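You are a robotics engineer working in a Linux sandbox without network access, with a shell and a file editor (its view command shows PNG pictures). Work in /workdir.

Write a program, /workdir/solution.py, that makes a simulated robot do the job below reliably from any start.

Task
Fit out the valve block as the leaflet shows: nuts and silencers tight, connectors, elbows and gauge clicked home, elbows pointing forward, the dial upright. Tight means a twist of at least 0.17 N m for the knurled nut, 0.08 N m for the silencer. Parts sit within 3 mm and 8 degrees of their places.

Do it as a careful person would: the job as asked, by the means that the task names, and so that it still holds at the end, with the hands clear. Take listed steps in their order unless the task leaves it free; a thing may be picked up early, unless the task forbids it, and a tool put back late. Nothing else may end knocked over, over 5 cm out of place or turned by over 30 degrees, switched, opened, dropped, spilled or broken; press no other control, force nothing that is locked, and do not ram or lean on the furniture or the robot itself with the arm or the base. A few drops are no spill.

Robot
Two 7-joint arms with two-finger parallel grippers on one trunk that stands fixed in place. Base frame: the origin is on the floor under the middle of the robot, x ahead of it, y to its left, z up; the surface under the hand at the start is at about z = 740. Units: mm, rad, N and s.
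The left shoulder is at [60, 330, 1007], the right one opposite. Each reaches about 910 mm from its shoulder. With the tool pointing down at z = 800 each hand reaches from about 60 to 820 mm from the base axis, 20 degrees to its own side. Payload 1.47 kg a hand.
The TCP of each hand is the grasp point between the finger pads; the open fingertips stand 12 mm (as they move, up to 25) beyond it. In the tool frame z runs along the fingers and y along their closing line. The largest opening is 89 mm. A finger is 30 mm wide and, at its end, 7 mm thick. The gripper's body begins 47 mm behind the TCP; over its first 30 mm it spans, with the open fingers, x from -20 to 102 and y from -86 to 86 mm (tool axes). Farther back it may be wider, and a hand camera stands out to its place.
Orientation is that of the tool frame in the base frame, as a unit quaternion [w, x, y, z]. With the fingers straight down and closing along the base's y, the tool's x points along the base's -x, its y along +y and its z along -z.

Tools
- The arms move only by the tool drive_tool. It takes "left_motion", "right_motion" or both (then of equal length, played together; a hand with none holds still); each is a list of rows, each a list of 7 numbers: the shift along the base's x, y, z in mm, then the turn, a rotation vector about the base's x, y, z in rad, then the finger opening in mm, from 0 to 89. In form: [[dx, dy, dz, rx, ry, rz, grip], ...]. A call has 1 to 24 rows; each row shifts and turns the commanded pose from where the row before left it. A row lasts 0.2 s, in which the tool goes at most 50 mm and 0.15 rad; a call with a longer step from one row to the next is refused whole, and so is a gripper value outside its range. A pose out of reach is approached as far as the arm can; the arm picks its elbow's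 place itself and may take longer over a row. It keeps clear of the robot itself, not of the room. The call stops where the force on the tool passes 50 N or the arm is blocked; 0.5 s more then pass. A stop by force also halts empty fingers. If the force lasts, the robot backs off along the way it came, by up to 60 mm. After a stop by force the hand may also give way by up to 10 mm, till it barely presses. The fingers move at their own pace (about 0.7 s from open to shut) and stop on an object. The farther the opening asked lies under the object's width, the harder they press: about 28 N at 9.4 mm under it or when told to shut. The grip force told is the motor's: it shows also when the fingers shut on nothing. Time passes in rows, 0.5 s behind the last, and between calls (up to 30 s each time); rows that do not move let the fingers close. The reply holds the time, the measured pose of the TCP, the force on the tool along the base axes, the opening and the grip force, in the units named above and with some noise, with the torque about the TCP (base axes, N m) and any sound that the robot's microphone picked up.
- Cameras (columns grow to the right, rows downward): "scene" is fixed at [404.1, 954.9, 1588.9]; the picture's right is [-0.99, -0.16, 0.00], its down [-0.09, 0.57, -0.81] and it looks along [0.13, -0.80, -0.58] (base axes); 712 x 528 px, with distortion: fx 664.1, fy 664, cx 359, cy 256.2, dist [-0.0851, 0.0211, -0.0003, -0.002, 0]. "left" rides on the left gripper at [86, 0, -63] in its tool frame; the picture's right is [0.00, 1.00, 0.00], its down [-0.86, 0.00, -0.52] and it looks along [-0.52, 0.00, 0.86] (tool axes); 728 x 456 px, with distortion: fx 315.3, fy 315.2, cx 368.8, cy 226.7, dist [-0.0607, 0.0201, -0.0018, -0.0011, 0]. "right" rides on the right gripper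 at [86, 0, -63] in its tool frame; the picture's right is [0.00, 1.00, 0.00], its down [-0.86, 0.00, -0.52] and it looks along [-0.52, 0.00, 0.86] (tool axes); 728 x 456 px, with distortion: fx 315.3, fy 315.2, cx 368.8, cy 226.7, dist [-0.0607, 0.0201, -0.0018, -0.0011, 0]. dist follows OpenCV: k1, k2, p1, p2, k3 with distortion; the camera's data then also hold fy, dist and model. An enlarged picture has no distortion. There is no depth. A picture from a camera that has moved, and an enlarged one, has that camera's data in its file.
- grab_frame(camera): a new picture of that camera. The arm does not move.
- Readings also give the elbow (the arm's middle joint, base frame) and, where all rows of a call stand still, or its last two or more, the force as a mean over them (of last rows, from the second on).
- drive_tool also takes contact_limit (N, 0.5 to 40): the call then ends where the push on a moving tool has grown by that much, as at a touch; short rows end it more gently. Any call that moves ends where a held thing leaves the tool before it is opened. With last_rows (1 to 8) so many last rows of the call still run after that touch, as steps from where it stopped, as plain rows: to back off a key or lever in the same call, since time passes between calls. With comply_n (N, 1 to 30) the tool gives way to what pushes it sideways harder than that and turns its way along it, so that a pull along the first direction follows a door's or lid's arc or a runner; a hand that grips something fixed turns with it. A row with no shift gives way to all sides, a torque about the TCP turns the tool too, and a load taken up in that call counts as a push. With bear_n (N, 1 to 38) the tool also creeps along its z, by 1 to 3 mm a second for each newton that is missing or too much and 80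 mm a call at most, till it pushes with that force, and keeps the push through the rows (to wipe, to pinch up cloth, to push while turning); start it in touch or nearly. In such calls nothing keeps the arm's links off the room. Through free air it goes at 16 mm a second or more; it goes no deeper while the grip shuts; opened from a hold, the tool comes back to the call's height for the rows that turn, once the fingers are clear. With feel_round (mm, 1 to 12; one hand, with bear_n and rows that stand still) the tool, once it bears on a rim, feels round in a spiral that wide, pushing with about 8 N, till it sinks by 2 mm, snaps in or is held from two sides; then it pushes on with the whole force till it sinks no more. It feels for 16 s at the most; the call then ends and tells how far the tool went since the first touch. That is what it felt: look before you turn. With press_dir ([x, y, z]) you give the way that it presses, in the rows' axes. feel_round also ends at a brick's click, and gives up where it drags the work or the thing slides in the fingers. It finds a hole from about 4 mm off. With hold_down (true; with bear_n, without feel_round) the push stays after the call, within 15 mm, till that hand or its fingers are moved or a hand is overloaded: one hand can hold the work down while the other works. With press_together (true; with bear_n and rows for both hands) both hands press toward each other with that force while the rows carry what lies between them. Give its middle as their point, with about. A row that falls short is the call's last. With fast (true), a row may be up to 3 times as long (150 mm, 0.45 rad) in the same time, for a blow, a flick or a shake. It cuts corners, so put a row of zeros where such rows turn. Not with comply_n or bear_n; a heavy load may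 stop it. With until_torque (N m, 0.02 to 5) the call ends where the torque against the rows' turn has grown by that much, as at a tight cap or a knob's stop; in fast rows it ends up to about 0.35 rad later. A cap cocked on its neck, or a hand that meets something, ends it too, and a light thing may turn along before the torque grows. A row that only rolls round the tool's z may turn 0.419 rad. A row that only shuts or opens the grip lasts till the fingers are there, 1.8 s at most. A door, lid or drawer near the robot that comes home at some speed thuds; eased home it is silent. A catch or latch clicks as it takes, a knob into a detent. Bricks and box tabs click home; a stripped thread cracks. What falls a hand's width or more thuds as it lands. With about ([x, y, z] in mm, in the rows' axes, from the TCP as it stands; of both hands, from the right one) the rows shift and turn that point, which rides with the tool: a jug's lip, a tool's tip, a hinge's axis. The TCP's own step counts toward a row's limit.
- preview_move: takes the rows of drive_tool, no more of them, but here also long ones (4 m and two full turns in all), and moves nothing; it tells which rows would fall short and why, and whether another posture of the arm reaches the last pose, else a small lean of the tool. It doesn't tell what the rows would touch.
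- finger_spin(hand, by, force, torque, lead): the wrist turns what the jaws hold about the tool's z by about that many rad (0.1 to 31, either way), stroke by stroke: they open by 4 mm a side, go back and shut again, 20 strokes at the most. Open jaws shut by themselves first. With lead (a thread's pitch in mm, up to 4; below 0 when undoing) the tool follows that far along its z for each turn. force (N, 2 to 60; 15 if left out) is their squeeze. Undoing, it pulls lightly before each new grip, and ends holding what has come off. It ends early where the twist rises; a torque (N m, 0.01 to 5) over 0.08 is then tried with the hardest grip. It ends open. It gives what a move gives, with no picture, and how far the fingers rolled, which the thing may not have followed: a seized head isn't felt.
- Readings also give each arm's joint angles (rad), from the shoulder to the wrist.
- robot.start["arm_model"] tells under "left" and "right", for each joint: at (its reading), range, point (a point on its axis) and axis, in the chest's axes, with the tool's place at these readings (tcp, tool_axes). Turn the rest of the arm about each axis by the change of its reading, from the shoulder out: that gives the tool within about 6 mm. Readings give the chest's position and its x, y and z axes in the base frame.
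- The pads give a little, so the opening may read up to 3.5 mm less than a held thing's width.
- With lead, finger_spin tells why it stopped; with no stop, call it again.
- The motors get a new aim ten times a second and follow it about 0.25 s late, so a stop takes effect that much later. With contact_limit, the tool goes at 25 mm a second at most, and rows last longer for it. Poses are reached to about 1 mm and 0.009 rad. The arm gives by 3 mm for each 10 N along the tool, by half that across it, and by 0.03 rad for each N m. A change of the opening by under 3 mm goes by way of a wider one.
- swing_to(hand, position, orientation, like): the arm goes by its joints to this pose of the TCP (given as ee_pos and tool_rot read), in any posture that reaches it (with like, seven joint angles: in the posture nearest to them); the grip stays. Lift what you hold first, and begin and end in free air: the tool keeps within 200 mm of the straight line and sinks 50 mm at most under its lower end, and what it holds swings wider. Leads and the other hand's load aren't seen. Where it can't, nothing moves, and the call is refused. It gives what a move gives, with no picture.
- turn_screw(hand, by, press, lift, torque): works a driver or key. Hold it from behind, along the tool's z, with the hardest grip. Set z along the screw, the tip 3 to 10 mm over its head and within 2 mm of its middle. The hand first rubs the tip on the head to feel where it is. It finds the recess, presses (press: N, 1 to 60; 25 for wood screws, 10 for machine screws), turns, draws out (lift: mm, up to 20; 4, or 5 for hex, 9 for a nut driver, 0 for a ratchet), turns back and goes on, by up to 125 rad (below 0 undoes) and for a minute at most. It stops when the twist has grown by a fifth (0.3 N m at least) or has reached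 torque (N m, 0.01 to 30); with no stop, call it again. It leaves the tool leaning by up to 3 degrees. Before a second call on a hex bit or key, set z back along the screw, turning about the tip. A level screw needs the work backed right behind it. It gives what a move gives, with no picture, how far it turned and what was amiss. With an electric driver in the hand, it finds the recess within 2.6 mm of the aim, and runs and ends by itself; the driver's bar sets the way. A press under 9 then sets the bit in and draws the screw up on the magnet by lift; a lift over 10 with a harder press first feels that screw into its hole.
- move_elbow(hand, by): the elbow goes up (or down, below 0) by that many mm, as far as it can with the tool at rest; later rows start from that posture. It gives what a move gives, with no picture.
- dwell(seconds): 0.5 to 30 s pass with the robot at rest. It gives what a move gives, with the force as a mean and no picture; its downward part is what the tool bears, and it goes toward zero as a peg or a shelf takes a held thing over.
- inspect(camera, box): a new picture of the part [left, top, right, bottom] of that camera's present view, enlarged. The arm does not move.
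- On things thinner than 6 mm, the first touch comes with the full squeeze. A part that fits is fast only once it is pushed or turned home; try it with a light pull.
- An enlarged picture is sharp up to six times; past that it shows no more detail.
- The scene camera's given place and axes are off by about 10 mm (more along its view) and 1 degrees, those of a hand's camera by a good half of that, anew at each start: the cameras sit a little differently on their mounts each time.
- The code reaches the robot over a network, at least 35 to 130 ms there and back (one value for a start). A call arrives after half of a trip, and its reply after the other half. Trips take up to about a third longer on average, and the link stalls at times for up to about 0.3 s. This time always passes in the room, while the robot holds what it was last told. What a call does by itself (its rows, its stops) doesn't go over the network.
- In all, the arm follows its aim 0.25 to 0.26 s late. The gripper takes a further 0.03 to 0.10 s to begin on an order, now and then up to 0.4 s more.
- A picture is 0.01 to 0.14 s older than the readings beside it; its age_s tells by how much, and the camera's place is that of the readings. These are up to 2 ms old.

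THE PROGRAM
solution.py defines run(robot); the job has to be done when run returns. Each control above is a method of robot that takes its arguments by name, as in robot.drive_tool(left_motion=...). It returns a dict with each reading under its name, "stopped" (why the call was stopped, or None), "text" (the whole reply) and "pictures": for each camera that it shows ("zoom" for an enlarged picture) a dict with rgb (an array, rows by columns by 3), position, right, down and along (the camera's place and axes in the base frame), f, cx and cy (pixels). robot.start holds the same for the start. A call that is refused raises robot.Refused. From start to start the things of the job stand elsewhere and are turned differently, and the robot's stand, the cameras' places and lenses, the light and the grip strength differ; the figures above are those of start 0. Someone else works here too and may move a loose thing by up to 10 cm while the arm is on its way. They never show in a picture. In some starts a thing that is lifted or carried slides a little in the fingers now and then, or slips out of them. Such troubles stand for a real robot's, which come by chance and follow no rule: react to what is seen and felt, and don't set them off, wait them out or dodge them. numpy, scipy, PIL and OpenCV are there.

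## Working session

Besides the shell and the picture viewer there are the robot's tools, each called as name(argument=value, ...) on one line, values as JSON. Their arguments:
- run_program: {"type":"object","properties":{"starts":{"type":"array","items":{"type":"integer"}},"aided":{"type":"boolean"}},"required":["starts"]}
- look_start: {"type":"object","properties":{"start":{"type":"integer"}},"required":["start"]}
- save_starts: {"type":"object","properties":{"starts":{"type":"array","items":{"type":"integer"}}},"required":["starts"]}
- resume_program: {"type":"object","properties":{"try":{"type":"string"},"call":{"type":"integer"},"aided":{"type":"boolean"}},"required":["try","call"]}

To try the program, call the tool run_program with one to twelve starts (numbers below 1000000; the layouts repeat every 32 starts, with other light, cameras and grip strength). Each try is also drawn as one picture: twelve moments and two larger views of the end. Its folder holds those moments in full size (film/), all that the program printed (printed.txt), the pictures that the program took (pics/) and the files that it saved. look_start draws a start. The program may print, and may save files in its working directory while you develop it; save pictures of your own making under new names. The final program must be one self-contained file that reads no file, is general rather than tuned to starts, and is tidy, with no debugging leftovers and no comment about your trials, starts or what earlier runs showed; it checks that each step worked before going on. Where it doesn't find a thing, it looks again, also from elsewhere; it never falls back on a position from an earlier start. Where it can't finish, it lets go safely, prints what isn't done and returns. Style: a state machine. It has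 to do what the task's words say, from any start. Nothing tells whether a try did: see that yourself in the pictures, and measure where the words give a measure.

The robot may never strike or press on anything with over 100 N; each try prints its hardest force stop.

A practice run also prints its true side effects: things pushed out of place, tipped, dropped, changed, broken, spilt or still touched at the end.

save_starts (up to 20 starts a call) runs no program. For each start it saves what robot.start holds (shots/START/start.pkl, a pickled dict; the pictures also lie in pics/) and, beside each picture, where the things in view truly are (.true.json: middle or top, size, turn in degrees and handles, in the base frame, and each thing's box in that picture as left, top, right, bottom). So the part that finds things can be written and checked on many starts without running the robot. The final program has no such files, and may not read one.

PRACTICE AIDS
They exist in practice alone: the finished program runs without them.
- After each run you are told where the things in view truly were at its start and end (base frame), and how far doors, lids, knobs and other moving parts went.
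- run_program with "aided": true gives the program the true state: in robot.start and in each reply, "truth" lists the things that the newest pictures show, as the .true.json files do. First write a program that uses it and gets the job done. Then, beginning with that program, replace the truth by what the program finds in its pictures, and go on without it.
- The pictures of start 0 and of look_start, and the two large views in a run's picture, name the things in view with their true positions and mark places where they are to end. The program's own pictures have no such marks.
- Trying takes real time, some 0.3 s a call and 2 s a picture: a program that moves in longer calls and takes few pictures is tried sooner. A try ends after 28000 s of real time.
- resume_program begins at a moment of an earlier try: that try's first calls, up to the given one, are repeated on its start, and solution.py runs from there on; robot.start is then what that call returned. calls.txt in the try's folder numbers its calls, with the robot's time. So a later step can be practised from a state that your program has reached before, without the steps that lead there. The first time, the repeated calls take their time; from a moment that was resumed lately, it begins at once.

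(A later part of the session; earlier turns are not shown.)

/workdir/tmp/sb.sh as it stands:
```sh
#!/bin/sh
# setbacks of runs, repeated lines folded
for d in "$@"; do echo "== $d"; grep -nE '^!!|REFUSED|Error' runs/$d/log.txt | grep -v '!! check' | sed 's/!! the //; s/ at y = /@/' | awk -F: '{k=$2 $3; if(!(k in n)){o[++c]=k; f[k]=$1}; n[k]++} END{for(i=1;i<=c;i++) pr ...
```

run_program(starts=[1,3,8,9,11,12])

```text
start 1: the program ran to its end; ended at 2319 s after 1025 calls; force stops 1, the hardest at 72 N; side effects: none; picture: runs/021_start1/film.png
truly, at the start (base frame, mm): solenoid coil middle [317.0, 65.0, 757.0], turned 149.0 degrees; solenoid coil middle [469.0, 280.0, 757.0], turned 180.0 degrees; solenoid coil middle [447.0, -39.0, 757.0], turned -13.0 degrees; solenoid coil middle [406.0, 155.0, 761.0], turned -98.0 degrees; knurled nut middle [456.0, -141.0, 746.0], turned -123.0 degrees; coil connector middle [530.0, -381.0, 758.0], turned 164.0 degrees; blue elbow middle [346.0, -380.0, 747.0], turned -141.0 degrees; knurled nut middle [570.0, -446.0, 750.0], turned 78.0 degrees; coil connector middle [660.0, -509.0, 754.0], turned -26.0 degrees; red elbow middle [298.0, -303.0, 747.0], turned 126.0 degrees; knurled nut middle [650.0, -77.0, 746.0], turned -177.0 degrees; coil connector middle [426.0, -272.0, 754.0], turned 4.0 degrees; blue elbow middle [619.0, -22.0, 747.0], turned -49.0 degrees; knurled nut middle [440.0, -213.0, 746.0], turned 171.0 degrees; coil connector middle [639.0, -347.0, 754.0], turned -16.0 degrees; red elbow middle [522.0, -297.0, 765.0], turned 161.0 degrees
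truly, at the end (base frame, mm): solenoid coil middle [534.0, -167.0, 787.0], turned -89.0 degrees; solenoid coil middle [535.0, -59.0, 787.0], turned -90.0 degrees; solenoid coil middle [534.0, -220.0, 787.0], turned -90.0 degrees; solenoid coil middle [535.0, -113.0, 787.0], turned -91.0 degrees; knurled nut middle [548.0, -113.0, 810.0], turned -148.0 degrees; coil connector middle [518.0, -167.0, 797.0], turned 180.0 degrees; blue elbow middle [478.0, -167.0, 778.0], turned -89.0 degrees; knurled nut middle [548.0, -221.0, 810.0], turned 86.0 degrees; coil connector middle [518.0, -220.0, 797.0], turned 0.0 degrees; red elbow middle [478.0, -113.0, 778.0], turned -91.0 degrees; knurled nut middle [548.0, -59.0, 810.0], turned 172.0 degrees; coil connector middle [518.0, -59.0, 797.0], turned -1.0 degrees; blue elbow middle [478.0, -59.0, 778.0], turned -91.0 degrees; knurled nut middle [548.0, -167.0, 810.0], turned 144.0 degrees; coil connector middle [518.0, -112.0, 797.0], turned -1.0 degrees; red elbow middle [478.0, -221.0, 778.0], turned -90.0 degrees
t 2319 cpu 191 calls 1025 effort {'silencer130': 7, 'silencer-130': 7, 'nut-27': 7, 'nut-81': 13, 'blue elbow81': 3, 'blue elbow-27': 3} left []

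start 3: the program ran to its end; ended at 2147 s after 989 calls; force stops 1, the hardest at 53 N; side effects: none; picture: runs/021_start3/film.png
truly, at the start (base frame, mm): solenoid coil middle [596.0, -15.0, 757.0], turned 157.0 degrees; solenoid coil middle [720.0, 177.0, 761.0], turned -99.0 degrees; solenoid coil middle [735.0, -16.0, 757.0], turned -1.0 degrees; solenoid coil middle [631.0, 247.0, 761.0], turned -117.0 degrees; knurled nut middle [473.0, -292.0, 746.0], turned -172.0 degrees; coil connector middle [738.0, -197.0, 754.0], turned -171.0 degrees; blue elbow middle [555.0, -331.0, 751.0], turned -109.0 degrees; knurled nut middle [658.0, -387.0, 750.0], turned 130.0 degrees; coil connector middle [434.0, -427.0, 754.0], turned 124.0 degrees; red elbow middle [587.0, -137.0, 747.0], turned 112.0 degrees; knurled nut middle [802.0, -387.0, 746.0], turned 91.0 degrees; coil connector middle [582.0, -365.0, 758.0], turned 3.0 degrees; blue elbow middle [525.0, -377.0, 752.0], turned -168.0 degrees; knurled nut middle [435.0, -139.0, 746.0], turned 16.0 degrees; coil connector middle [797.0, -189.0, 754.0], turned -99.0 degrees; red elbow middle [524.0, -175.0, 764.0], turned 139.0 degrees
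truly, at the end (base frame, mm): solenoid coil middle [685.0, -171.0, 787.0], turned -89.0 degrees; solenoid coil middle [685.0, -63.0, 787.0], turned -90.0 degrees; solenoid coil middle [685.0, -117.0, 787.0], turned -90.0 degrees; solenoid coil middle [684.0, -9.0, 787.0], turned -90.0 degrees; knurled nut middle [698.0, -63.0, 810.0], turned -169.0 degrees; coil connector middle [669.0, -63.0, 797.0], turned 0.0 degrees; blue elbow middle [628.0, -9.0, 778.0], turned -89.0 degrees; knurled nut middle [698.0, -171.0, 810.0], turned 146.0 degrees; coil connector middle [669.0, -171.0, 797.0], turned -178.0 degrees; red elbow middle [628.0, -63.0, 778.0], turned -91.0 degrees; knurled nut middle [698.0, -117.0, 810.0], turned 70.0 degrees; coil connector middle [668.0, -117.0, 797.0], turned -90.0 degrees; blue elbow middle [628.0, -117.0, 778.0], turned -91.0 degrees; knurled nut middle [698.0, -9.0, 818.0], turned -177.0 degrees; coil connector middle [667.0, -9.0, 797.0], turned -90.0 degrees; red elbow middle [628.0, -171.0, 778.0], turned -89.0 degrees
t 2147 cpu 128 calls 989 effort {'silencer130': 3, 'nut81': 24, 'nut-27': 7, 'red elbow27': 3, 'blue elbow-27': 3} left ['nut at y = 81']

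start 8: the program ran to its end; ended at 1822 s after 715 calls; force stops 0; side effects: none; picture: runs/021_start8/film.png
truly, at the start (base frame, mm): solenoid coil middle [540.0, -245.0, 757.0], turned 172.0 degrees; solenoid coil middle [492.0, 47.0, 761.0], turned 178.0 degrees; solenoid coil middle [544.0, 194.0, 757.0], turned 87.0 degrees; solenoid coil middle [705.0, -70.0, 757.0], turned 121.0 degrees; knurled nut middle [700.0, -285.0, 746.0], turned -58.0 degrees; coil connector middle [394.0, -480.0, 754.0], turned 63.0 degrees; blue elbow middle [396.0, -3.0, 747.0], turned 75.0 degrees; knurled nut middle [386.0, -368.0, 746.0], turned -124.0 degrees; coil connector middle [701.0, -334.0, 754.0], turned 114.0 degrees; red elbow middle [397.0, -85.0, 747.0], turned -166.0 degrees; knurled nut middle [622.0, -498.0, 750.0], turned -114.0 degrees; coil connector middle [537.0, -344.0, 754.0], turned 48.0 degrees; blue elbow middle [403.0, -294.0, 747.0], turned 178.0 degrees; knurled nut middle [548.0, -105.0, 746.0], turned 121.0 degrees; coil connector middle [490.0, -554.0, 754.0], turned -131.0 degrees; red elbow middle [578.0, 8.0, 752.0], turned -150.0 degrees
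truly, at the end (base frame, mm): solenoid coil middle [635.0, -271.0, 787.0], turned -90.0 degrees; solenoid coil middle [635.0, -163.0, 787.0], turned -90.0 degrees; solenoid coil middle [635.0, -109.0, 787.0], turned -90.0 degrees; solenoid coil middle [634.0, -217.0, 787.0], turned -90.0 degrees; knurled nut middle [648.0, -163.0, 810.0], turned -64.0 degrees; coil connector middle [617.0, -217.0, 797.0], turned 90.0 degrees; blue elbow middle [578.0, -109.0, 778.0], turned -89.0 degrees; knurled nut middle [648.0, -217.0, 810.0], turned -124.0 degrees; coil connector middle [619.0, -109.0, 797.0], turned 0.0 degrees; red elbow middle [578.0, -271.0, 778.0], turned -89.0 degrees; knurled nut middle [648.0, -271.0, 810.0], turned -111.0 degrees; coil connector middle [619.0, -163.0, 797.0], turned 91.0 degrees; blue elbow middle [578.0, -217.0, 778.0], turned -90.0 degrees; knurled nut middle [648.0, -109.0, 810.0], turned 86.0 degrees; coil connector middle [619.0, -271.0, 797.0], turned -89.0 degrees; red elbow middle [578.0, -163.0, 778.0], turned -89.0 degrees
t 1822 cpu 96 calls 715 effort {'silencer130': 5, 'nut81': 3, 'nut-81': 3} left []

start 9: the program ran to its end; ended at 2168 s after 876 calls; force stops 0; side effects: none; picture: runs/021_start9/film.png
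truly, at the start (base frame, mm): solenoid coil middle [338.0, -98.0, 757.0], turned -2.0 degrees; solenoid coil middle [341.0, 48.0, 757.0], turned -171.0 degrees; solenoid coil middle [568.0, 104.0, 761.0], turned -127.0 degrees; solenoid coil middle [712.0, 209.0, 757.0], turned 69.0 degrees; knurled nut middle [485.0, -293.0, 746.0], turned 35.0 degrees; coil connector middle [591.0, -434.0, 758.0], turned 127.0 degrees; blue elbow middle [501.0, 150.0, 753.0], turned 92.0 degrees; knurled nut middle [340.0, -397.0, 746.0], turned 169.0 degrees; coil connector middle [720.0, -448.0, 754.0], turned 138.0 degrees; red elbow middle [384.0, -355.0, 757.0], turned -2.0 degrees; knurled nut middle [639.0, -125.0, 746.0], turned -141.0 degrees; coil connector middle [465.0, -501.0, 754.0], turned 123.0 degrees; blue elbow middle [381.0, 138.0, 747.0], turned -75.0 degrees; knurled nut middle [420.0, -425.0, 750.0], turned -54.0 degrees; coil connector middle [528.0, -376.0, 758.0], turned -31.0 degrees; red elbow middle [483.0, -152.0, 747.0], turned -96.0 degrees
truly, at the end (base frame, mm): solenoid coil middle [585.0, -221.0, 787.0], turned -90.0 degrees; solenoid coil middle [585.0, -167.0, 787.0], turned -90.0 degrees; solenoid coil middle [584.0, -113.0, 787.0], turned -89.0 degrees; solenoid coil middle [585.0, -59.0, 787.0], turned -90.0 degrees; knurled nut middle [598.0, -113.0, 810.0], turned 68.0 degrees; coil connector middle [567.0, -113.0, 797.0], turned -179.0 degrees; blue elbow middle [528.0, -59.0, 778.0], turned -89.0 degrees; knurled nut middle [598.0, -167.0, 810.0], turned 175.0 degrees; coil connector middle [569.0, -167.0, 797.0], turned 180.0 degrees; red elbow middle [528.0, -221.0, 778.0], turned -90.0 degrees; knurled nut middle [598.0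, -59.0, 810.0], turned -154.0 degrees; coil connector middle [568.0, -221.0, 797.0], turned 89.0 degrees; blue elbow middle [528.0, -167.0, 778.0], turned -91.0 degrees; knurled nut middle [598.0, -221.0, 810.0], turned -62.0 degrees; coil connector middle [569.0, -59.0, 797.0], turned 0.0 degrees; red elbow middle [528.0, -113.0, 778.0], turned -90.0 degrees
t 2168 cpu 126 calls 876 effort {'nut81': 4, 'nut27': 7, 'blue elbow81': 3, 'red elbow-81': 6} left []

start 11: the program ran to its end; ended at 2039 s after 869 calls; force stops 0; side effects: none; picture: runs/021_start11/film.png
truly, at the start (base frame, mm): solenoid coil middle [703.0, 173.0, 757.0], turned 101.0 degrees; solenoid coil middle [484.0, 39.0, 757.0], turned -93.0 degrees; solenoid coil middle [588.0, 272.0, 757.0], turned -85.0 degrees; solenoid coil middle [688.0, 67.0, 757.0], turned -31.0 degrees; knurled nut middle [354.0, -197.0, 746.0], turned -118.0 degrees; coil connector middle [720.0, -347.0, 754.0], turned -145.0 degrees; blue elbow middle [655.0, -2.0, 747.0], turned -165.0 degrees; knurled nut middle [719.0, -256.0, 746.0], turned 33.0 degrees; coil connector middle [339.0, -262.0, 754.0], turned -176.0 degrees; red elbow middle [364.0, 70.0, 747.0], turned -29.0 degrees; knurled nut middle [485.0, -343.0, 750.0], turned -64.0 degrees; coil connector middle [699.0, -142.0, 754.0], turned -73.0 degrees; blue elbow middle [403.0, -294.0, 757.0], turned -7.0 degrees; knurled nut middle [448.0, -468.0, 746.0], turned -180.0 degrees; coil connector middle [660.0, -70.0, 754.0], turned -143.0 degrees; red elbow middle [502.0, -453.0, 747.0], turned 174.0 degrees
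truly, at the end (base frame, mm): solenoid coil middle [584.0, -62.0, 787.0], turned -90.0 degrees; solenoid coil middle [584.0, -171.0, 787.0], turned -90.0 degrees; solenoid coil middle [585.0, -8.0, 787.0], turned -90.0 degrees; solenoid coil middle [585.0, -117.0, 787.0], turned -91.0 degrees; knurled nut middle [598.0, -9.0, 810.0], turned -126.0 degrees; coil connector middle [568.0, -171.0, 797.0], turned -90.0 degrees; blue elbow middle [528.0, -9.0, 778.0], turned -90.0 degrees; knurled nut middle [598.0, -63.0, 810.0], turned 27.0 degrees; coil connector middle [568.0, -116.0, 797.0], turned -180.0 degrees; red elbow middle [528.0, -63.0, 778.0], turned -90.0 degrees; knurled nut middle [598.0, -117.0, 810.0], turned -64.0 degrees; coil connector middle [568.0, -62.0, 797.0], turned 0.0 degrees; blue elbow middle [528.0, -117.0, 778.0], turned -89.0 degrees; knurled nut middle [598.0, -171.0, 810.0], turned -150.0 degrees; coil connector middle [568.0, -8.0, 797.0], turned 1.0 degrees; red elbow middle [528.0, -171.0, 778.0], turned -90.0 degrees
t 2039 cpu 114 calls 869 effort {'silencer-130': 5, 'nut27': 19, 'nut-27': 7, 'blue elbow81': 3, 'blue elbow-27': 3} left []

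start 12: the program ran to its end; ended at 2095 s after 863 calls; force stops 0; side effects: none; picture: runs/021_start12/film.png
truly, at the start (base frame, mm): solenoid coil middle [522.0, 138.0, 761.0], turned -129.0 degrees; solenoid coil middle [437.0, -21.0, 757.0], turned -68.0 degrees; solenoid coil middle [588.0, -16.0, 757.0], turned 26.0 degrees; solenoid coil middle [771.0, -204.0, 757.0], turned 8.0 degrees; knurled nut middle [603.0, -374.0, 750.0], turned -50.0 degrees; coil connector middle [780.0, -345.0, 754.0], turned -114.0 degrees; blue elbow middle [743.0, -68.0, 747.0], turned -58.0 degrees; knurled nut middle [650.0, -450.0, 750.0], turned -135.0 degrees; coil connector middle [577.0, -126.0, 754.0], turned -131.0 degrees; red elbow middle [482.0, -133.0, 747.0], turned -163.0 degrees; knurled nut middle [871.0, -416.0, 746.0], turned -51.0 degrees; coil connector middle [645.0, -385.0, 758.0], turned -81.0 degrees; blue elbow middle [540.0, -323.0, 747.0], turned -90.0 degrees; knurled nut middle [604.0, -196.0, 746.0], turned 95.0 degrees; coil connector middle [802.0, -265.0, 754.0], turned 62.0 degrees; red elbow middle [600.0, -280.0, 747.0], turned 95.0 degrees
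truly, at the end (base frame, mm): solenoid coil middle [685.0, -59.0, 787.0], turned -90.0 degrees; solenoid coil middle [685.0, -166.0, 787.0], turned -90.0 degrees; solenoid coil middle [684.0, -113.0, 787.0], turned -90.0 degrees; solenoid coil middle [685.0, -221.0, 787.0], turned -90.0 degrees; knurled nut middle [698.0, -113.0, 810.0], turned -72.0 degrees; coil connector middle [669.0, -166.0, 797.0], turned -90.0 degrees; blue elbow middle [743.0, -68.0, 747.0], turned -58.0 degrees; knurled nut middle [698.0, -167.0, 810.0], turned -120.0 degrees; coil connector middle [669.0, -59.0, 797.0], turned 91.0 degrees; red elbow middle [628.0, -113.0, 778.0], turned -90.0 degrees; knurled nut middle [698.0, -221.0, 810.0], turned 11.0 degrees; coil connector middle [668.0, -221.0, 797.0], turned -90.0 degrees; blue elbow middle [628.0, -59.0, 778.0], turned -91.0 degrees; knurled nut middle [698.0, -59.0, 810.0], turned 100.0 degrees; coil connector middle [668.0, -113.0, 797.0], turned 90.0 degrees; red elbow middle [628.0, -221.0, 778.0], turned -90.0 degrees
t 2095 cpu 183 calls 863 effort {'coil-27': 3, 'nut-81': 3, 'blue elbow81': 7, 'red elbow27': 3, 'blue elbow-27': 24, 'red elbow-81': 3} left ['blue elbow at y = -27']
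```

```bash
cd /workdir; N=20 tmp/sb.sh 021_start1 021_start3 021_start8 021_start9 021_start11 021_start12; grep -c 'pop\|crack\|thud' runs/021_*/log.txt;  grep 'pop\|crack\|thud' runs/021_*/log.txt runs/018_*/log.txt | cut -c1-260; cat tmp/lg.sh
```

```text
== 021_start1
161 silencer@130 the right arm does not reach 
165 silencer@130 the right arm was stopped (right hand) 
168 silencer@130 the right hand is caught 
245 silencer@-130 the right arm does not reach x3
627 nut@-27 the right arm does not reach x3
761 nut@-81 the right arm does not reach x2
824 nut@-81 the part is not where it was x3
853 nut@-81 no such part is in sight 
== 021_start3
87 silencer@130 the left arm does not reach 
473 nut@81 the right arm does not reach x2
520 nut@81 the right hand is caught x15
662 nut@81 the right arm was stopped in row 4 (right hand) 
817 nut@-27 the right arm does not reach x2
821 nut@-27 the right arm was stopped (right hand) 
1605 !! Not done the nut@81. 
== 021_start8
94 silencer@130 the left arm does not reach 
122 silencer@130 the right arm does not reach 
398 nut@81 the right arm does not reach 
564 nut@-81 the right arm does not reach 
== 021_start9
314 nut@81 the part is not where it was 
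382 nut@81 the right arm does not reach 
455 nut@27 the right arm does not reach x3
1194 red elbow@-81 the part slipped in the fingers 
== 021_start11
135 silencer@-130 the right arm does not reach x2
445 nut@27 the right arm does not reach x3
526 nut@27 the right hand is caught x10
665 nut@-27 the right arm does not reach x3
== 021_start12
239 coil@-27 the part does not lie as it did 
381 nut@27 the part is not where it was 
817 blue elbow@81 there is no way to take the part 
849 blue elbow@81 the part is not where it was 
1124 blue elbow@-27 there is no way to take the part x12
1433 !! Not done the blue elbow@-27. 
runs/021_start1/log.txt:0
runs/021_start11/log.txt:0
runs/021_start12/log.txt:0
runs/021_start3/log.txt:0
runs/021_start8/log.txt:0
runs/021_start9/log.txt:0
runs/018_start7/log.txt:    658 drive r  t1803 [-37.4  26.9  33.9]  F [ 0.2 -0.7 -0.9] Tz -0.01 w 26.10 q7 0.3  | heard: pop
#!/bin/sh
sed -n "$2" runs/$1/log.txt | sed 's/ the [a-z ]* at y = -\?[0-9]* call/ call/; s/ cpu [0-9]*//; s/contact_limit/cl/; s/  */ /g; s/\[ /[/g; s/ q7 [-0-9.]*//; s/ q \[[^]]*\] room [-0-9]*//; s/ Tz [-0-9.]*//' | cut -c1-${W:-200}
```

```bash
cd /workdir && sed -n 140,185p runs/021_start1/log.txt | cut -c1-250
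```

```text
    98 drive r {'contact_limit': 5} t159 [-150.4  133.4   29.7]  F [-0.3 -0.4  0.4] Tz 0.10 w 30.50 q [ 0.8  0.2 -0.   2.3  0.   0.6  1.4] room 112  
    99 drive r  t160 [-150.4  134.5   29.8]  F [ 0.   0.4 -0.6] Tz 0.01 w 18.00 q [ 0.8  0.2 -0.   2.3  0.   0.6  1.4] room 112  
# carry the silencer at y = 130 call 99 cpu 31
    100 drive r {'contact_limit': 15} t162 [-149.2  135.    43.3] rel [-177.17    4.92    3.87] F [-0.9 -0.1 -0.2] Tz 0.01 w 18.00 q [ 0.8  0.2 -0.   2.3  0.   0.6  1.4] room 112  
    101 drive r  t166 [ 26.6 130.1  61.6] rel [-1.36 -0.   22.21] F [-0.7  0.  -0.3] Tz -0.01 w 18.00 q [ 0.7  0.5 -0.1  1.7  0.1  0.9  1.3] room 117  
    102 swing r  t167 [ 28.  129.8  61.5] rel [ 0.04 -0.3  22.1 ] F [-0.7 -0.1  0.6] Tz 0.02 w 18.00 q [ 0.7  0.5 -0.1  1.7  0.1  0.9  1.3] room 117  
# aim the silencer at y = 130 call 102 cpu 31
    pic 103 r eye [ 87.  69. 124.] at [ 28. 130.  18.]
    fit silencer hand 0.98 0.36 [-0.61  0.37  0.23] [ 0.03 -0.39  0.09]
    fit silencer hand 0.91 0.32 [ 5.07  0.04 -5.44] [ -0.03 -10.69  -0.15]
    fit fixture 1 1.00 0.22 [-0.59 -0.44 -0.12] [-0.    0.03  0.02]
# lower the silencer at y = 130 call 103 cpu 31
    104 swing r  t168 [ 27.9 130.3  49.8] rel [ 0.17  0.87 10.28] F [-0.3  0.5 -0.7] Tz 0.00 w 18.00 q [ 0.7  0.5 -0.1  1.7  0.1  0.9  1.3] room 117  
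    105 swing r  t169 [ 27.8 130.   49.5] rel [0.07 0.57 9.99] F [ 0.2  0.5 -0.5] Tz 0.01 w 18.00 q [ 0.7  0.5 -0.1  1.7  0.1  0.9  1.3] room 117  
    106 swing r  t170 [ 27.9 128.7  49.4] rel [ 0.18 -0.73  9.89] F [-0.6 -1.  -0.3] Tz 0.01 w 18.00 q [ 0.7  0.5 -0.1  1.7  0.1  0.8  1.3] room 117  
    107 swing r  t171 [ 28.1 130.3  49.5] rel [0.37 0.87 9.98] F [-0.2  0.5 -0.8] Tz 0.02 w 18.00 q [ 0.7  0.5 -0.1  1.7  0.1  0.9  1.3] room 117  
    108 drive r {'contact_limit': 4} t172 [ 27.4 129.7  43.7] rel [-0.44  0.22  4.19] F [-1.4 -0.6  0.3] Tz 0.06 w 18.00 q [ 0.7  0.6 -0.1  1.7  0.1  0.8  1.3] room 117 STOP row 6:  
# screw the silencer at y = 130 call 108 cpu 31
    109 drive r {'bear_n': 5} t176 [ 27.1 129.8  43.4] rel [0.03 0.89 3.89] F [-2.9 -1.2  0.9] Tz -0.03 w 18.00 q [ 1.5  1.3 -1.5  1.6  1.3  1.5  3.1] room 104  | right hand out of reach, approached as far as the arm can: row 18 (row 18: joint 7 at i
# tighten the silencer at y = 130 call 109 cpu 31
    110 drive r  t178 [ 27.9 129.7  43.2]  F [-0.9 -0.1 -0.3] Tz 0.03 w 29.10 q [ 1.5  1.5 -1.6  1.6  1.5  1.6  3.1] room 104  
!! the silencer at y = 130: the right arm does not reach
# recover the silencer at y = 130 call 110 cpu 31
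    111 drive r {'contact_limit': 15} t180 [ 27.9 129.9  69.3]  F [ 0.4 -0.1 -0.3] Tz 0.04 w 29.10 q [ 1.5  1.5 -1.7  1.6  1.5  1.7  3.1] room 104  
    112 swing r  t184 [27.6 53.1 28.9]  F [-1.   2.4  0.1] Tz -0.02 w 29.10 q [ 1.3  0.9 -1.1  1.8  0.9  1.1  0.8] room 140 STOP stopped: the force on the tool passed its limit at 72 N (the readings are from after the stop); the commanded pose is now
!! the silencer at y = 130: the right arm was stopped (right hand): the force on the tool passed its limit at 72 N (the readings are from after the stop); the commanded pose is now the measured one
# recover the silencer at y = 130 call 112 cpu 31
    113 drive r {'contact_limit': 15} t185 [27.4 53.1 28.8]  F [-0.7 -0.1  0.1] Tz -0.18 w 29.10 q [ 1.3  0.9 -1.1  1.8  0.9  1.1  0.8] room 140 STOP row 3:  | stops so far: 1, the hardest at 72 N
!! the silencer at y = 130: the right hand is caught
# recover the silencer at y = 130 call 113 cpu 31
    114 drive r {'contact_limit': 15} t188 [27.5 53.2 77.6]  F [ 0.9 -0.3 -1. ] Tz -0.01 w 29.10 q [ 1.3  0.8 -1.1  1.8  0.8  1.2  0.8] room 138  | stops so far: 1, the hardest at 72 N
    115 swing r  t188 [26.8 53.5 94.5]  F [0.3 0.3 0.2] Tz 0.02 w 29.10 q [ 1.3  0.7 -1.1  1.8  0.7  1.2  0.9] room 137  | stops so far: 1, the hardest at 72 N
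# choose the silencer at y = 130 call 115 cpu 32
# examine the silencer at y = 130 call 115 cpu 32
    116 drive r  t190 [27.1 53.2 94.8]  F [-0.6 -0.4  0.2] Tz 0.01 w 88.70 q [ 1.3  0.7 -1.1  1.8  0.7  1.2  0.9] room 137  | stops so far: 1, the hardest at 72 N
    117 swing r  t192 [ 34.7 129.  150.7]  F [ 0.1 -0.7 -0.1] Tz 0.01 w 88.70 q [ 0.6  0.4 -0.   1.6  0.   1.1  0.7] room 142  | stops so far: 1, the hardest at 72 N
    118 swing r  t193 [ 34.9 129.9 110.6]  F [ 0.4 -0.1 -0.6] Tz 0.01 w 88.70 q [ 0.6  0.5 -0.   1.7  0.   1.   0.7] room 142  | stops so far: 1, the hardest at 72 N
    pic 119 r eye [118. 115. 172.] at [ 27. 130.  19.]
    120 swing r  t196 [ 26.2 123.4 110.3]  F [0.  0.  0.5] Tz -0.02 w 88.70 q [ 0.6  0.4 -0.   1.7  0.   1.   2.3] room 93  | stops so far: 1, the hardest at 72 N
    pic 121 r eye [ 11.  40. 173.] at [ 27. 130.  19.]
    fit silencer 2 0.92 0.58 [ 0.22 -0.76  0.09] [-0.02  0.01  2.09]
    fit silencer 2 0.93 0.58 [-0.04 -0.04  0.01] [-0.29  0.23  1.36]
  part [ 27.64 129.58  19.21] tilt 0 True 0.48 0.92 move right fit 18 (6.0, 6.0) lean [0. 0.] tool [ 0.  0. 39.] goal [ 28. 130.   0.]
# approach the silencer at y = 130 call 121 cpu 37
    122 drive r  t202 [ 26.2 123.5 110.3]  F [ 0.1 -0.1  0. ] Tz 0.00 w 30.30 q [ 0.6  0.4 -0.   1.7  0.   1.   2.3] room 93  | stops so far: 1, the hardest at 72 N
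    123 swing r  t203 [ 27.6 129.3  74.8]  F [-0.3 -0.5 -0.3] Tz -0.01 w 30.30 q [ 0.6  0.5 -0.   1.7  0.   0.9  2.4] room 92  | stops so far: 1, the hardest at 72 N
```

```bash
cd /workdir && sed -n 455,535p runs/021_start3/log.txt | cut -c1-250; sed -n 655,670p runs/021_start3/log.txt | cut -c1-250
```

```text
    304 drive r  t670 [-36.6  46.7  53.1] rel [-62.33 -30.37  -9.79] F [-0.4  0.7 -0.9] Tz 0.01 w 24.90 q [ 0.5  0.7 -0.1  1.4  0.1  1.  -0.6] room 149  
    305 drive r  t672 [25.5 77.8 89.5] rel [ 0.76  0.01 26.6 ] F [-0.1 -0.4 -0.1] Tz 0.00 w 24.90 q [ 0.5  1.1 -0.1  0.7  0.1  1.4 -0.4] room 158  
    306 swing r  t673 [25.4 77.8 89.6] rel [ 0.66  0.01 26.7 ] F [ 0.9 -0.3 -1.1] Tz 0.00 w 24.90 q [ 0.5  1.1 -0.1  0.7  0.1  1.4 -0.4] room 158  
# aim the nut at y = 81 call 306 cpu 43
    pic 307 r eye [ 91. 137. 151.] at [28. 81. 51.]
    fit nut hand 0.97 0.54 [0.03 0.53 0.21] [ 0.03 -0.02 -0.07]
    fit nut hand 0.96 0.54 [-0.62  0.49  0.81] [ 0.03 -0.59 -0.05]
    fit fixture 1 0.96 0.40 [ 0.77 -0.06  0.07] [0.04 0.03 0.01]
# lower the nut at y = 81 call 307 cpu 43
    308 swing r  t674 [25.1 79.2 78.4] rel [-0.05  1.12 15.22] F [ 0.9 -0.2 -0.1] Tz -0.06 w 24.90 q [ 0.5  1.1 -0.1  0.7  0.1  1.3 -0.4] room 158  
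    309 swing r  t675 [25.4 78.3 77.4] rel [ 0.25  0.22 14.22] F [ 0.6 -0.9 -0.8] Tz 0.00 w 24.90 q [ 0.5  1.1 -0.1  0.7  0.1  1.3 -0.4] room 158  
    310 swing r  t676 [25.4 78.3 77.5] rel [ 0.25  0.22 14.32] F [-0.3  0.3 -0.4] Tz 0.01 w 24.90 q [ 0.5  1.1 -0.1  0.7  0.1  1.3 -0.4] room 158  
    311 swing r  t677 [25.4 78.3 77.4] rel [ 0.25  0.22 14.22] F [-0.3  0.2  0.8] Tz -0.01 w 24.90 q [ 0.5  1.1 -0.1  0.7  0.1  1.3 -0.4] room 158  
    312 drive r {'contact_limit': 4} t678 [25.6 78.  73.1] rel [ 0.33 -0.13  9.9 ] F [-1.3 -0.1 -0.7] Tz 0.01 w 24.90 q [ 0.5  1.1 -0.1  0.7  0.1  1.3 -0.4] room 158 STOP row 5:  
# screw the nut at y = 81 call 312 cpu 43
    313 drive r {'bear_n': 5} t683 [29.1 85.8 68.9] rel [-1.08  0.3   5.74] F [-6.6 -2.5  3.4] Tz -0.03 w 24.90 q [ 0.6  1.2 -0.4  0.6  0.4  1.4  2.1] room 94  
# tighten the nut at y = 81 call 313 cpu 43
    314 drive r  t684 [29.1 85.8 68.8]  F [-0.9 -0.7  0.7] Tz 0.01 w 36.60 q [ 0.6  1.2 -0.4  0.6  0.4  1.4  2.1] room 94  
!! the nut at y = 81: the right arm does not reach
# recover the nut at y = 81 call 314 cpu 43
    315 drive r {'contact_limit': 15} t686 [30.9 84.3 79.8]  F [0.2 0.2 0.7] Tz 0.00 w 36.60 q [ 0.6  1.2 -0.4  0.5  0.4  1.5  2.1] room 94  
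    316 swing r  t688 [31.  84.5 85. ]  F [0.3 0.2 0.2] Tz 0.00 w 36.60 q [ 0.6  1.1 -0.4  0.8  0.4  1.3  2.1] room 95  
# choose the nut at y = 81 call 316 cpu 43
# examine the nut at y = 81 call 316 cpu 43
    317 drive r  t689 [31.  84.6 85.1]  F [0.4 0.3 0.5] Tz -0.03 w 88.40 q [ 0.6  1.1 -0.4  0.8  0.4  1.3  2.1] room 95  
    318 swing r  t690 [ 10.5  60.4 172.5]  F [-0.5 -0.9 -0.8] Tz 0.02 w 88.40 q [ 0.5  0.9 -0.   0.7  0.   1.5  2.7] room 95  
    pic 319 r eye [-48.  -6. 235.] at [28. 81. 47.]
    fit nut 1 1.00 0.61 [0.92 0.51 0.01] [ 0.   -0.    2.29]
  part [28.67 81.77 46.92] tilt 0 True 0.75 1.00 move right fit 24.50 (6.0, 6.0) lean [0. 0.] tool [ 5.   -8.66 27.9 ] goal [28. 81. 34.]
# approach the nut at y = 81 call 319 cpu 44
    320 drive r  t693 [ 10.6  60.4 172.4]  F [-0.1  0.6 -0.4] Tz -0.01 w 36.30 q [ 0.5  0.9 -0.   0.7  0.   1.5  2.7] room 95  
    321 swing r  t697 [19.9 78.1 88. ]  F [ 0.9 -0.3  0.2] Tz 0.02 w 36.30 q [ 0.4  1.   0.   0.8 -0.   1.3  0.1] room 158  
    322 swing r  t698 [19.3 77.8 85.2]  F [ 0.7 -0.2 -1. ] Tz -0.01 w 36.30 q [ 0.4  1.   0.   0.8 -0.   1.3  0.1] room 158  
    pic 323 r eye [102. 108. 147.] at [29. 82. 47.]
    fit nut 1 0.97 0.60 [-0.84 -1.1   0.26] [0.   0.   1.57]
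    324 swing r  t699 [18.4 77.  84.9]  F [-0.6 -0.3  1. ] Tz -0.02 w 36.30 q [ 0.4  1.   0.1  0.8 -0.1  1.3  0.1] room 158  
# grasp the nut at y = 81 call 324 cpu 45
    325 drive r {'contact_limit': 5} t700 [18.  77.1 68.3]  F [ 0.   0.2 -0.3] Tz 0.00 w 36.30 q [ 0.4  1.   0.1  0.8 -0.1  1.3  0.1] room 158  
    326 drive r  t701 [18.1 77.  68. ]  F [-0.4 -0.2 -0.2] Tz 0.04 w 24.40 q [ 0.4  1.   0.1  0.8 -0.1  1.3  0.1] room 158  
# reseat the nut at y = 81 call 326 cpu 45
# tighten the nut at y = 81 call 326 cpu 45
    327 drive r  t702 [18. 77. 68.]  F [-0.3  0.   0.3] Tz 0.05 w 36.50 q [ 0.4  1.   0.1  0.8 -0.1  1.3  0.1] room 158  
!! the nut at y = 81: the right arm does not reach
# recover the nut at y = 81 call 327 cpu 45
    328 drive r {'contact_limit': 15} t703 [18.9 75.7 84.1]  F [ 0.6  0.5 -0.4] Tz -0.02 w 36.50 q [ 0.4  1.   0.1  0.8 -0.1  1.3  0.1] room 158  
    329 swing r  t704 [18.8 75.6 89. ]  F [-0.2 -0.3  0. ] Tz 0.02 w 36.50 q [ 0.4  1.   0.1  0.8 -0.1  1.3  0.1] room 158  
# choose the nut at y = 81 call 329 cpu 45
# examine the nut at y = 81 call 329 cpu 45
    330 drive r  t706 [18.7 75.7 89.3]  F [ 0.  -0.2  0.1] Tz -0.02 w 88.70 q [ 0.4  1.   0.1  0.8 -0.1  1.3  0.1] room 158  
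    331 swing r  t710 [  0.5  85.3 172.3]  F [-0.3 -0.1 -0.4] Tz -0.02 w 88.70 q [ 0.5  0.9  0.   0.7 -0.   1.5 -2.5] room 132  
    pic 332 r eye [-86. 103. 235.] at [27. 81. 47.]
    fit nut 1 0.99 0.61 [ 1.91 -0.12  0.01] [-0. -0. -1.]
  part [29.41 81.05 47.15] tilt 0 True 0.76 0.99 move right ground 24.50 (6.0, 6.0) lean [15. 15.] tool [-0.   -5.67 29.16] goal [-150.04   21.99  -10.  ]
# approach the nut at y = 81 call 332 cpu 48
    333 drive r  t714 [  0.5  85.3 172.8]  F [ 0.3  0.7 -0.4] Tz 0.00 w 36.60 q [ 0.5  0.9  0.   0.7 -0.   1.5 -2.5] room 132  
    334 swing r  t715 [24.  82.2 89.4]  F [-0.4 -0.5  0.3] Tz 0.01 w 36.60 q [ 0.5  0.8  0.   1.2 -0.2  0.9 -2.4] room 136  
    335 swing r  t716 [24.1 81.6 86.9]  F [ 1.2 -0.3 -0.6] Tz -0.04 w 36.60 q [ 0.5  0.8  0.   1.3 -0.2  0.9 -2.4] room 136  
    pic 336 r eye [-75.  98. 125.] at [29. 81. 47.]
    fit nut 1 1.00 0.61 [0.16 0.15 0.23] [ 0.   -0.01  0.71]
    337 swing r  t717 [24.  81.7 86.9]  F [ 0.1 -0.5 -0.1] Tz 0.01 w 36.60 q [ 0.5  0.8  0.   1.3 -0.2  0.9 -2.4] room 135  
# grasp the nut at y = 81 call 337 cpu 48
    338 drive r {'contact_limit': 5} t718 [24.2 82.2 68.4]  F [ 0.3 -0.5 -0.3] Tz 0.02 w 36.60 q [ 0.5  0.8  0.   1.3 -0.2  0.9 -2.4] room 135  
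    339 drive r  t720 [24.2 81.9 68.7]  F [-0.8 -1.   0.6] Tz 0.00 w 24.10 q [ 0.5  0.8  0.   1.3 -0.2  0.9 -2.4] room 135  
# carry the nut at y = 81 call 339 cpu 48
    340 drive r {'contact_limit': 15} t721 [24.2 81.8 68.7] rel [179.4   59.08  50.25] F [0.7 0.5 0. ] Tz 0.03 w 24.10 q [ 0.5  0.8  0.   1.3 -0.2  0.9 -2.4] room 135 STOP row 2:  
!! the nut at y = 81: the right hand is caught
# recover the nut at y = 81 call 340 cpu 48
    341 drive r  t722 [24.2 81.9 68.7] rel [179.4   59.18  50.25] F [ 0.8 -2.8  0.8] Tz 0.02 w 24.10 q [ 0.5  0.8  0.   1.3 -0.2  0.9 -2.4] room 136  
# carry the nut at y = 81 call 341 cpu 48
    342 drive r {'contact_limit': 15} t724 [24.2 81.9 68.8] rel [179.4   59.18  50.35] F [ 0.2 -1.6 -0.1] Tz 0.01 w 24.10 q [ 0.5  0.8  0.   1.3 -0.2  0.9 -2.4] room 135 STOP row 2:  
!! the nut at y = 81: the right hand is caught
# recover the nut at y = 81 call 342 cpu 48
    343 drive r  t725 [24.2 81.9 68.8] rel [179.34  59.12  50.34] F [-3.  -3.1  0.3] Tz 0.02 w 24.10 q [ 0.5  0.8  0.   1.3 -0.2  0.9 -2.4] room 136  
# carry the nut at y = 81 call 343 cpu 48
    344 drive r {'contact_limit': 15} t726 [24.2 81.9 68.8] rel [179.4   59.18  50.35] F [ 0.2 -1.4  0.2] Tz 0.00 w 23.50 q [ 0.5  0.8  0.   1.3 -0.2  0.9 -2.4] room 136 STOP row 2:  
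!! the nut at y = 81: the right hand is caught
# recover the nut at y = 81 call 344 cpu 48
    345 drive r  t727 [24.2 81.8 68.8] rel [179.4   59.08  50.35] F [ 0.4 -0.5  0.3] Tz 0.03 w 23.50 q [ 0.5  0.8  0.   1.3 -0.2  0.9 -2.4] room 136  
# carry the nut at y = 81 call 345 cpu 48
    346 drive r {'contact_limit': 15} t729 [24.2 81.8 68.8] rel [179.4   59.14  50.34] F [0.1 0.  0.5] Tz 0.05 w 23.50 q [ 0.5  0.8  0.   1.3 -0.2  0.9 -2.4] room 136 STOP row 2:  
!! the nut at y = 81: the right hand is caught
    409 swing r  t810 [23.5 82.3 87.7]  F [ 0.1 -0.4  0.2] Tz 0.00 w 36.70 q [ 0.5  0.8  0.   1.3 -0.2  0.9 -2.4] room 136  
# grasp the nut at y = 81 call 409 cpu 59
    410 drive r {'contact_limit': 5} t811 [24.1 81.3 70.9]  F [ 1.1 -0.2 -0.2] Tz -0.04 w 36.70 q [ 0.5  0.8  0.   1.3 -0.2  0.9 -2.4] room 136  
    411 drive r  t812 [23.7 81.9 71.8]  F [ 0.7  0.5 -0.2] Tz 0.02 w 23.70 q [ 0.5  0.8  0.   1.3 -0.2  0.9 -2.4] room 136  
# carry the nut at y = 81 call 411 cpu 59
    412 drive r {'contact_limit': 15} t813 [23.9 81.9 71.9] rel [178.9   59.02  51.02] F [  3.7   2.9 -11.1] Tz 0.03 w 23.70 q [ 0.5  0.8  0.   1.3 -0.2  0.9 -2.4] room 136  
    413 drive r  t815 [ 7.9 77.2 89.2] rel [163.32  53.98  68.43] F [ 0.1  0.2 -0.3] Tz -0.02 w 0.00 q [ 0.5  0.7  0.   1.4 -0.2  0.9 -2.3] room 139 STOP row 4: the held thing left the tool; the commanded pose is now the measured one 
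!! the nut at y = 81: the right arm was stopped in row 4 (right hand): the held thing left the tool; the commanded pose is now the measured one
# recover the nut at y = 81 call 413 cpu 59
    414 drive r  t816 [ 8.5 77.5 90.1] rel [163.93  54.27  69.33] F [-0.4 -0.6 -0.2] Tz -0.04 w 0.00 q [ 0.5  0.7  0.   1.4 -0.2  0.9 -2.3] room 139  
    415 drive r {'contact_limit': 10} t818 [  9.   76.9 115.2]  F [ 0.1  0.2 -0.3] Tz 0.01 w 0.00 q [ 0.5  0.7  0.   1.3 -0.2  0.9 -2.3] room 139  
# search the nut at y = 81 call 415 cpu 59
    416 drive r  t819 [  9.   77.  115.3]  F [ 0.3  0.2 -0.2] Tz 0.01 w 88.70 q [ 0.5  0.7  0.   1.3 -0.2  0.9 -2.3] room 139  
    417 swing r  t824 [-25.6  82.5 211.8]  F [-0.5 -0.5 -0.3] Tz 0.01 w 88.70 q [ 0.6  0.4 -0.   1.6 -0.5  0.8  1.1] room 128  
    pic 418 r eye [ 17.  72. 310.] at [ 14.  76. -30.]
    fit connector 1 0.66 0.33 [-0.4  -1.18  0.52] [ 3.17 -0.55  1.91]
```

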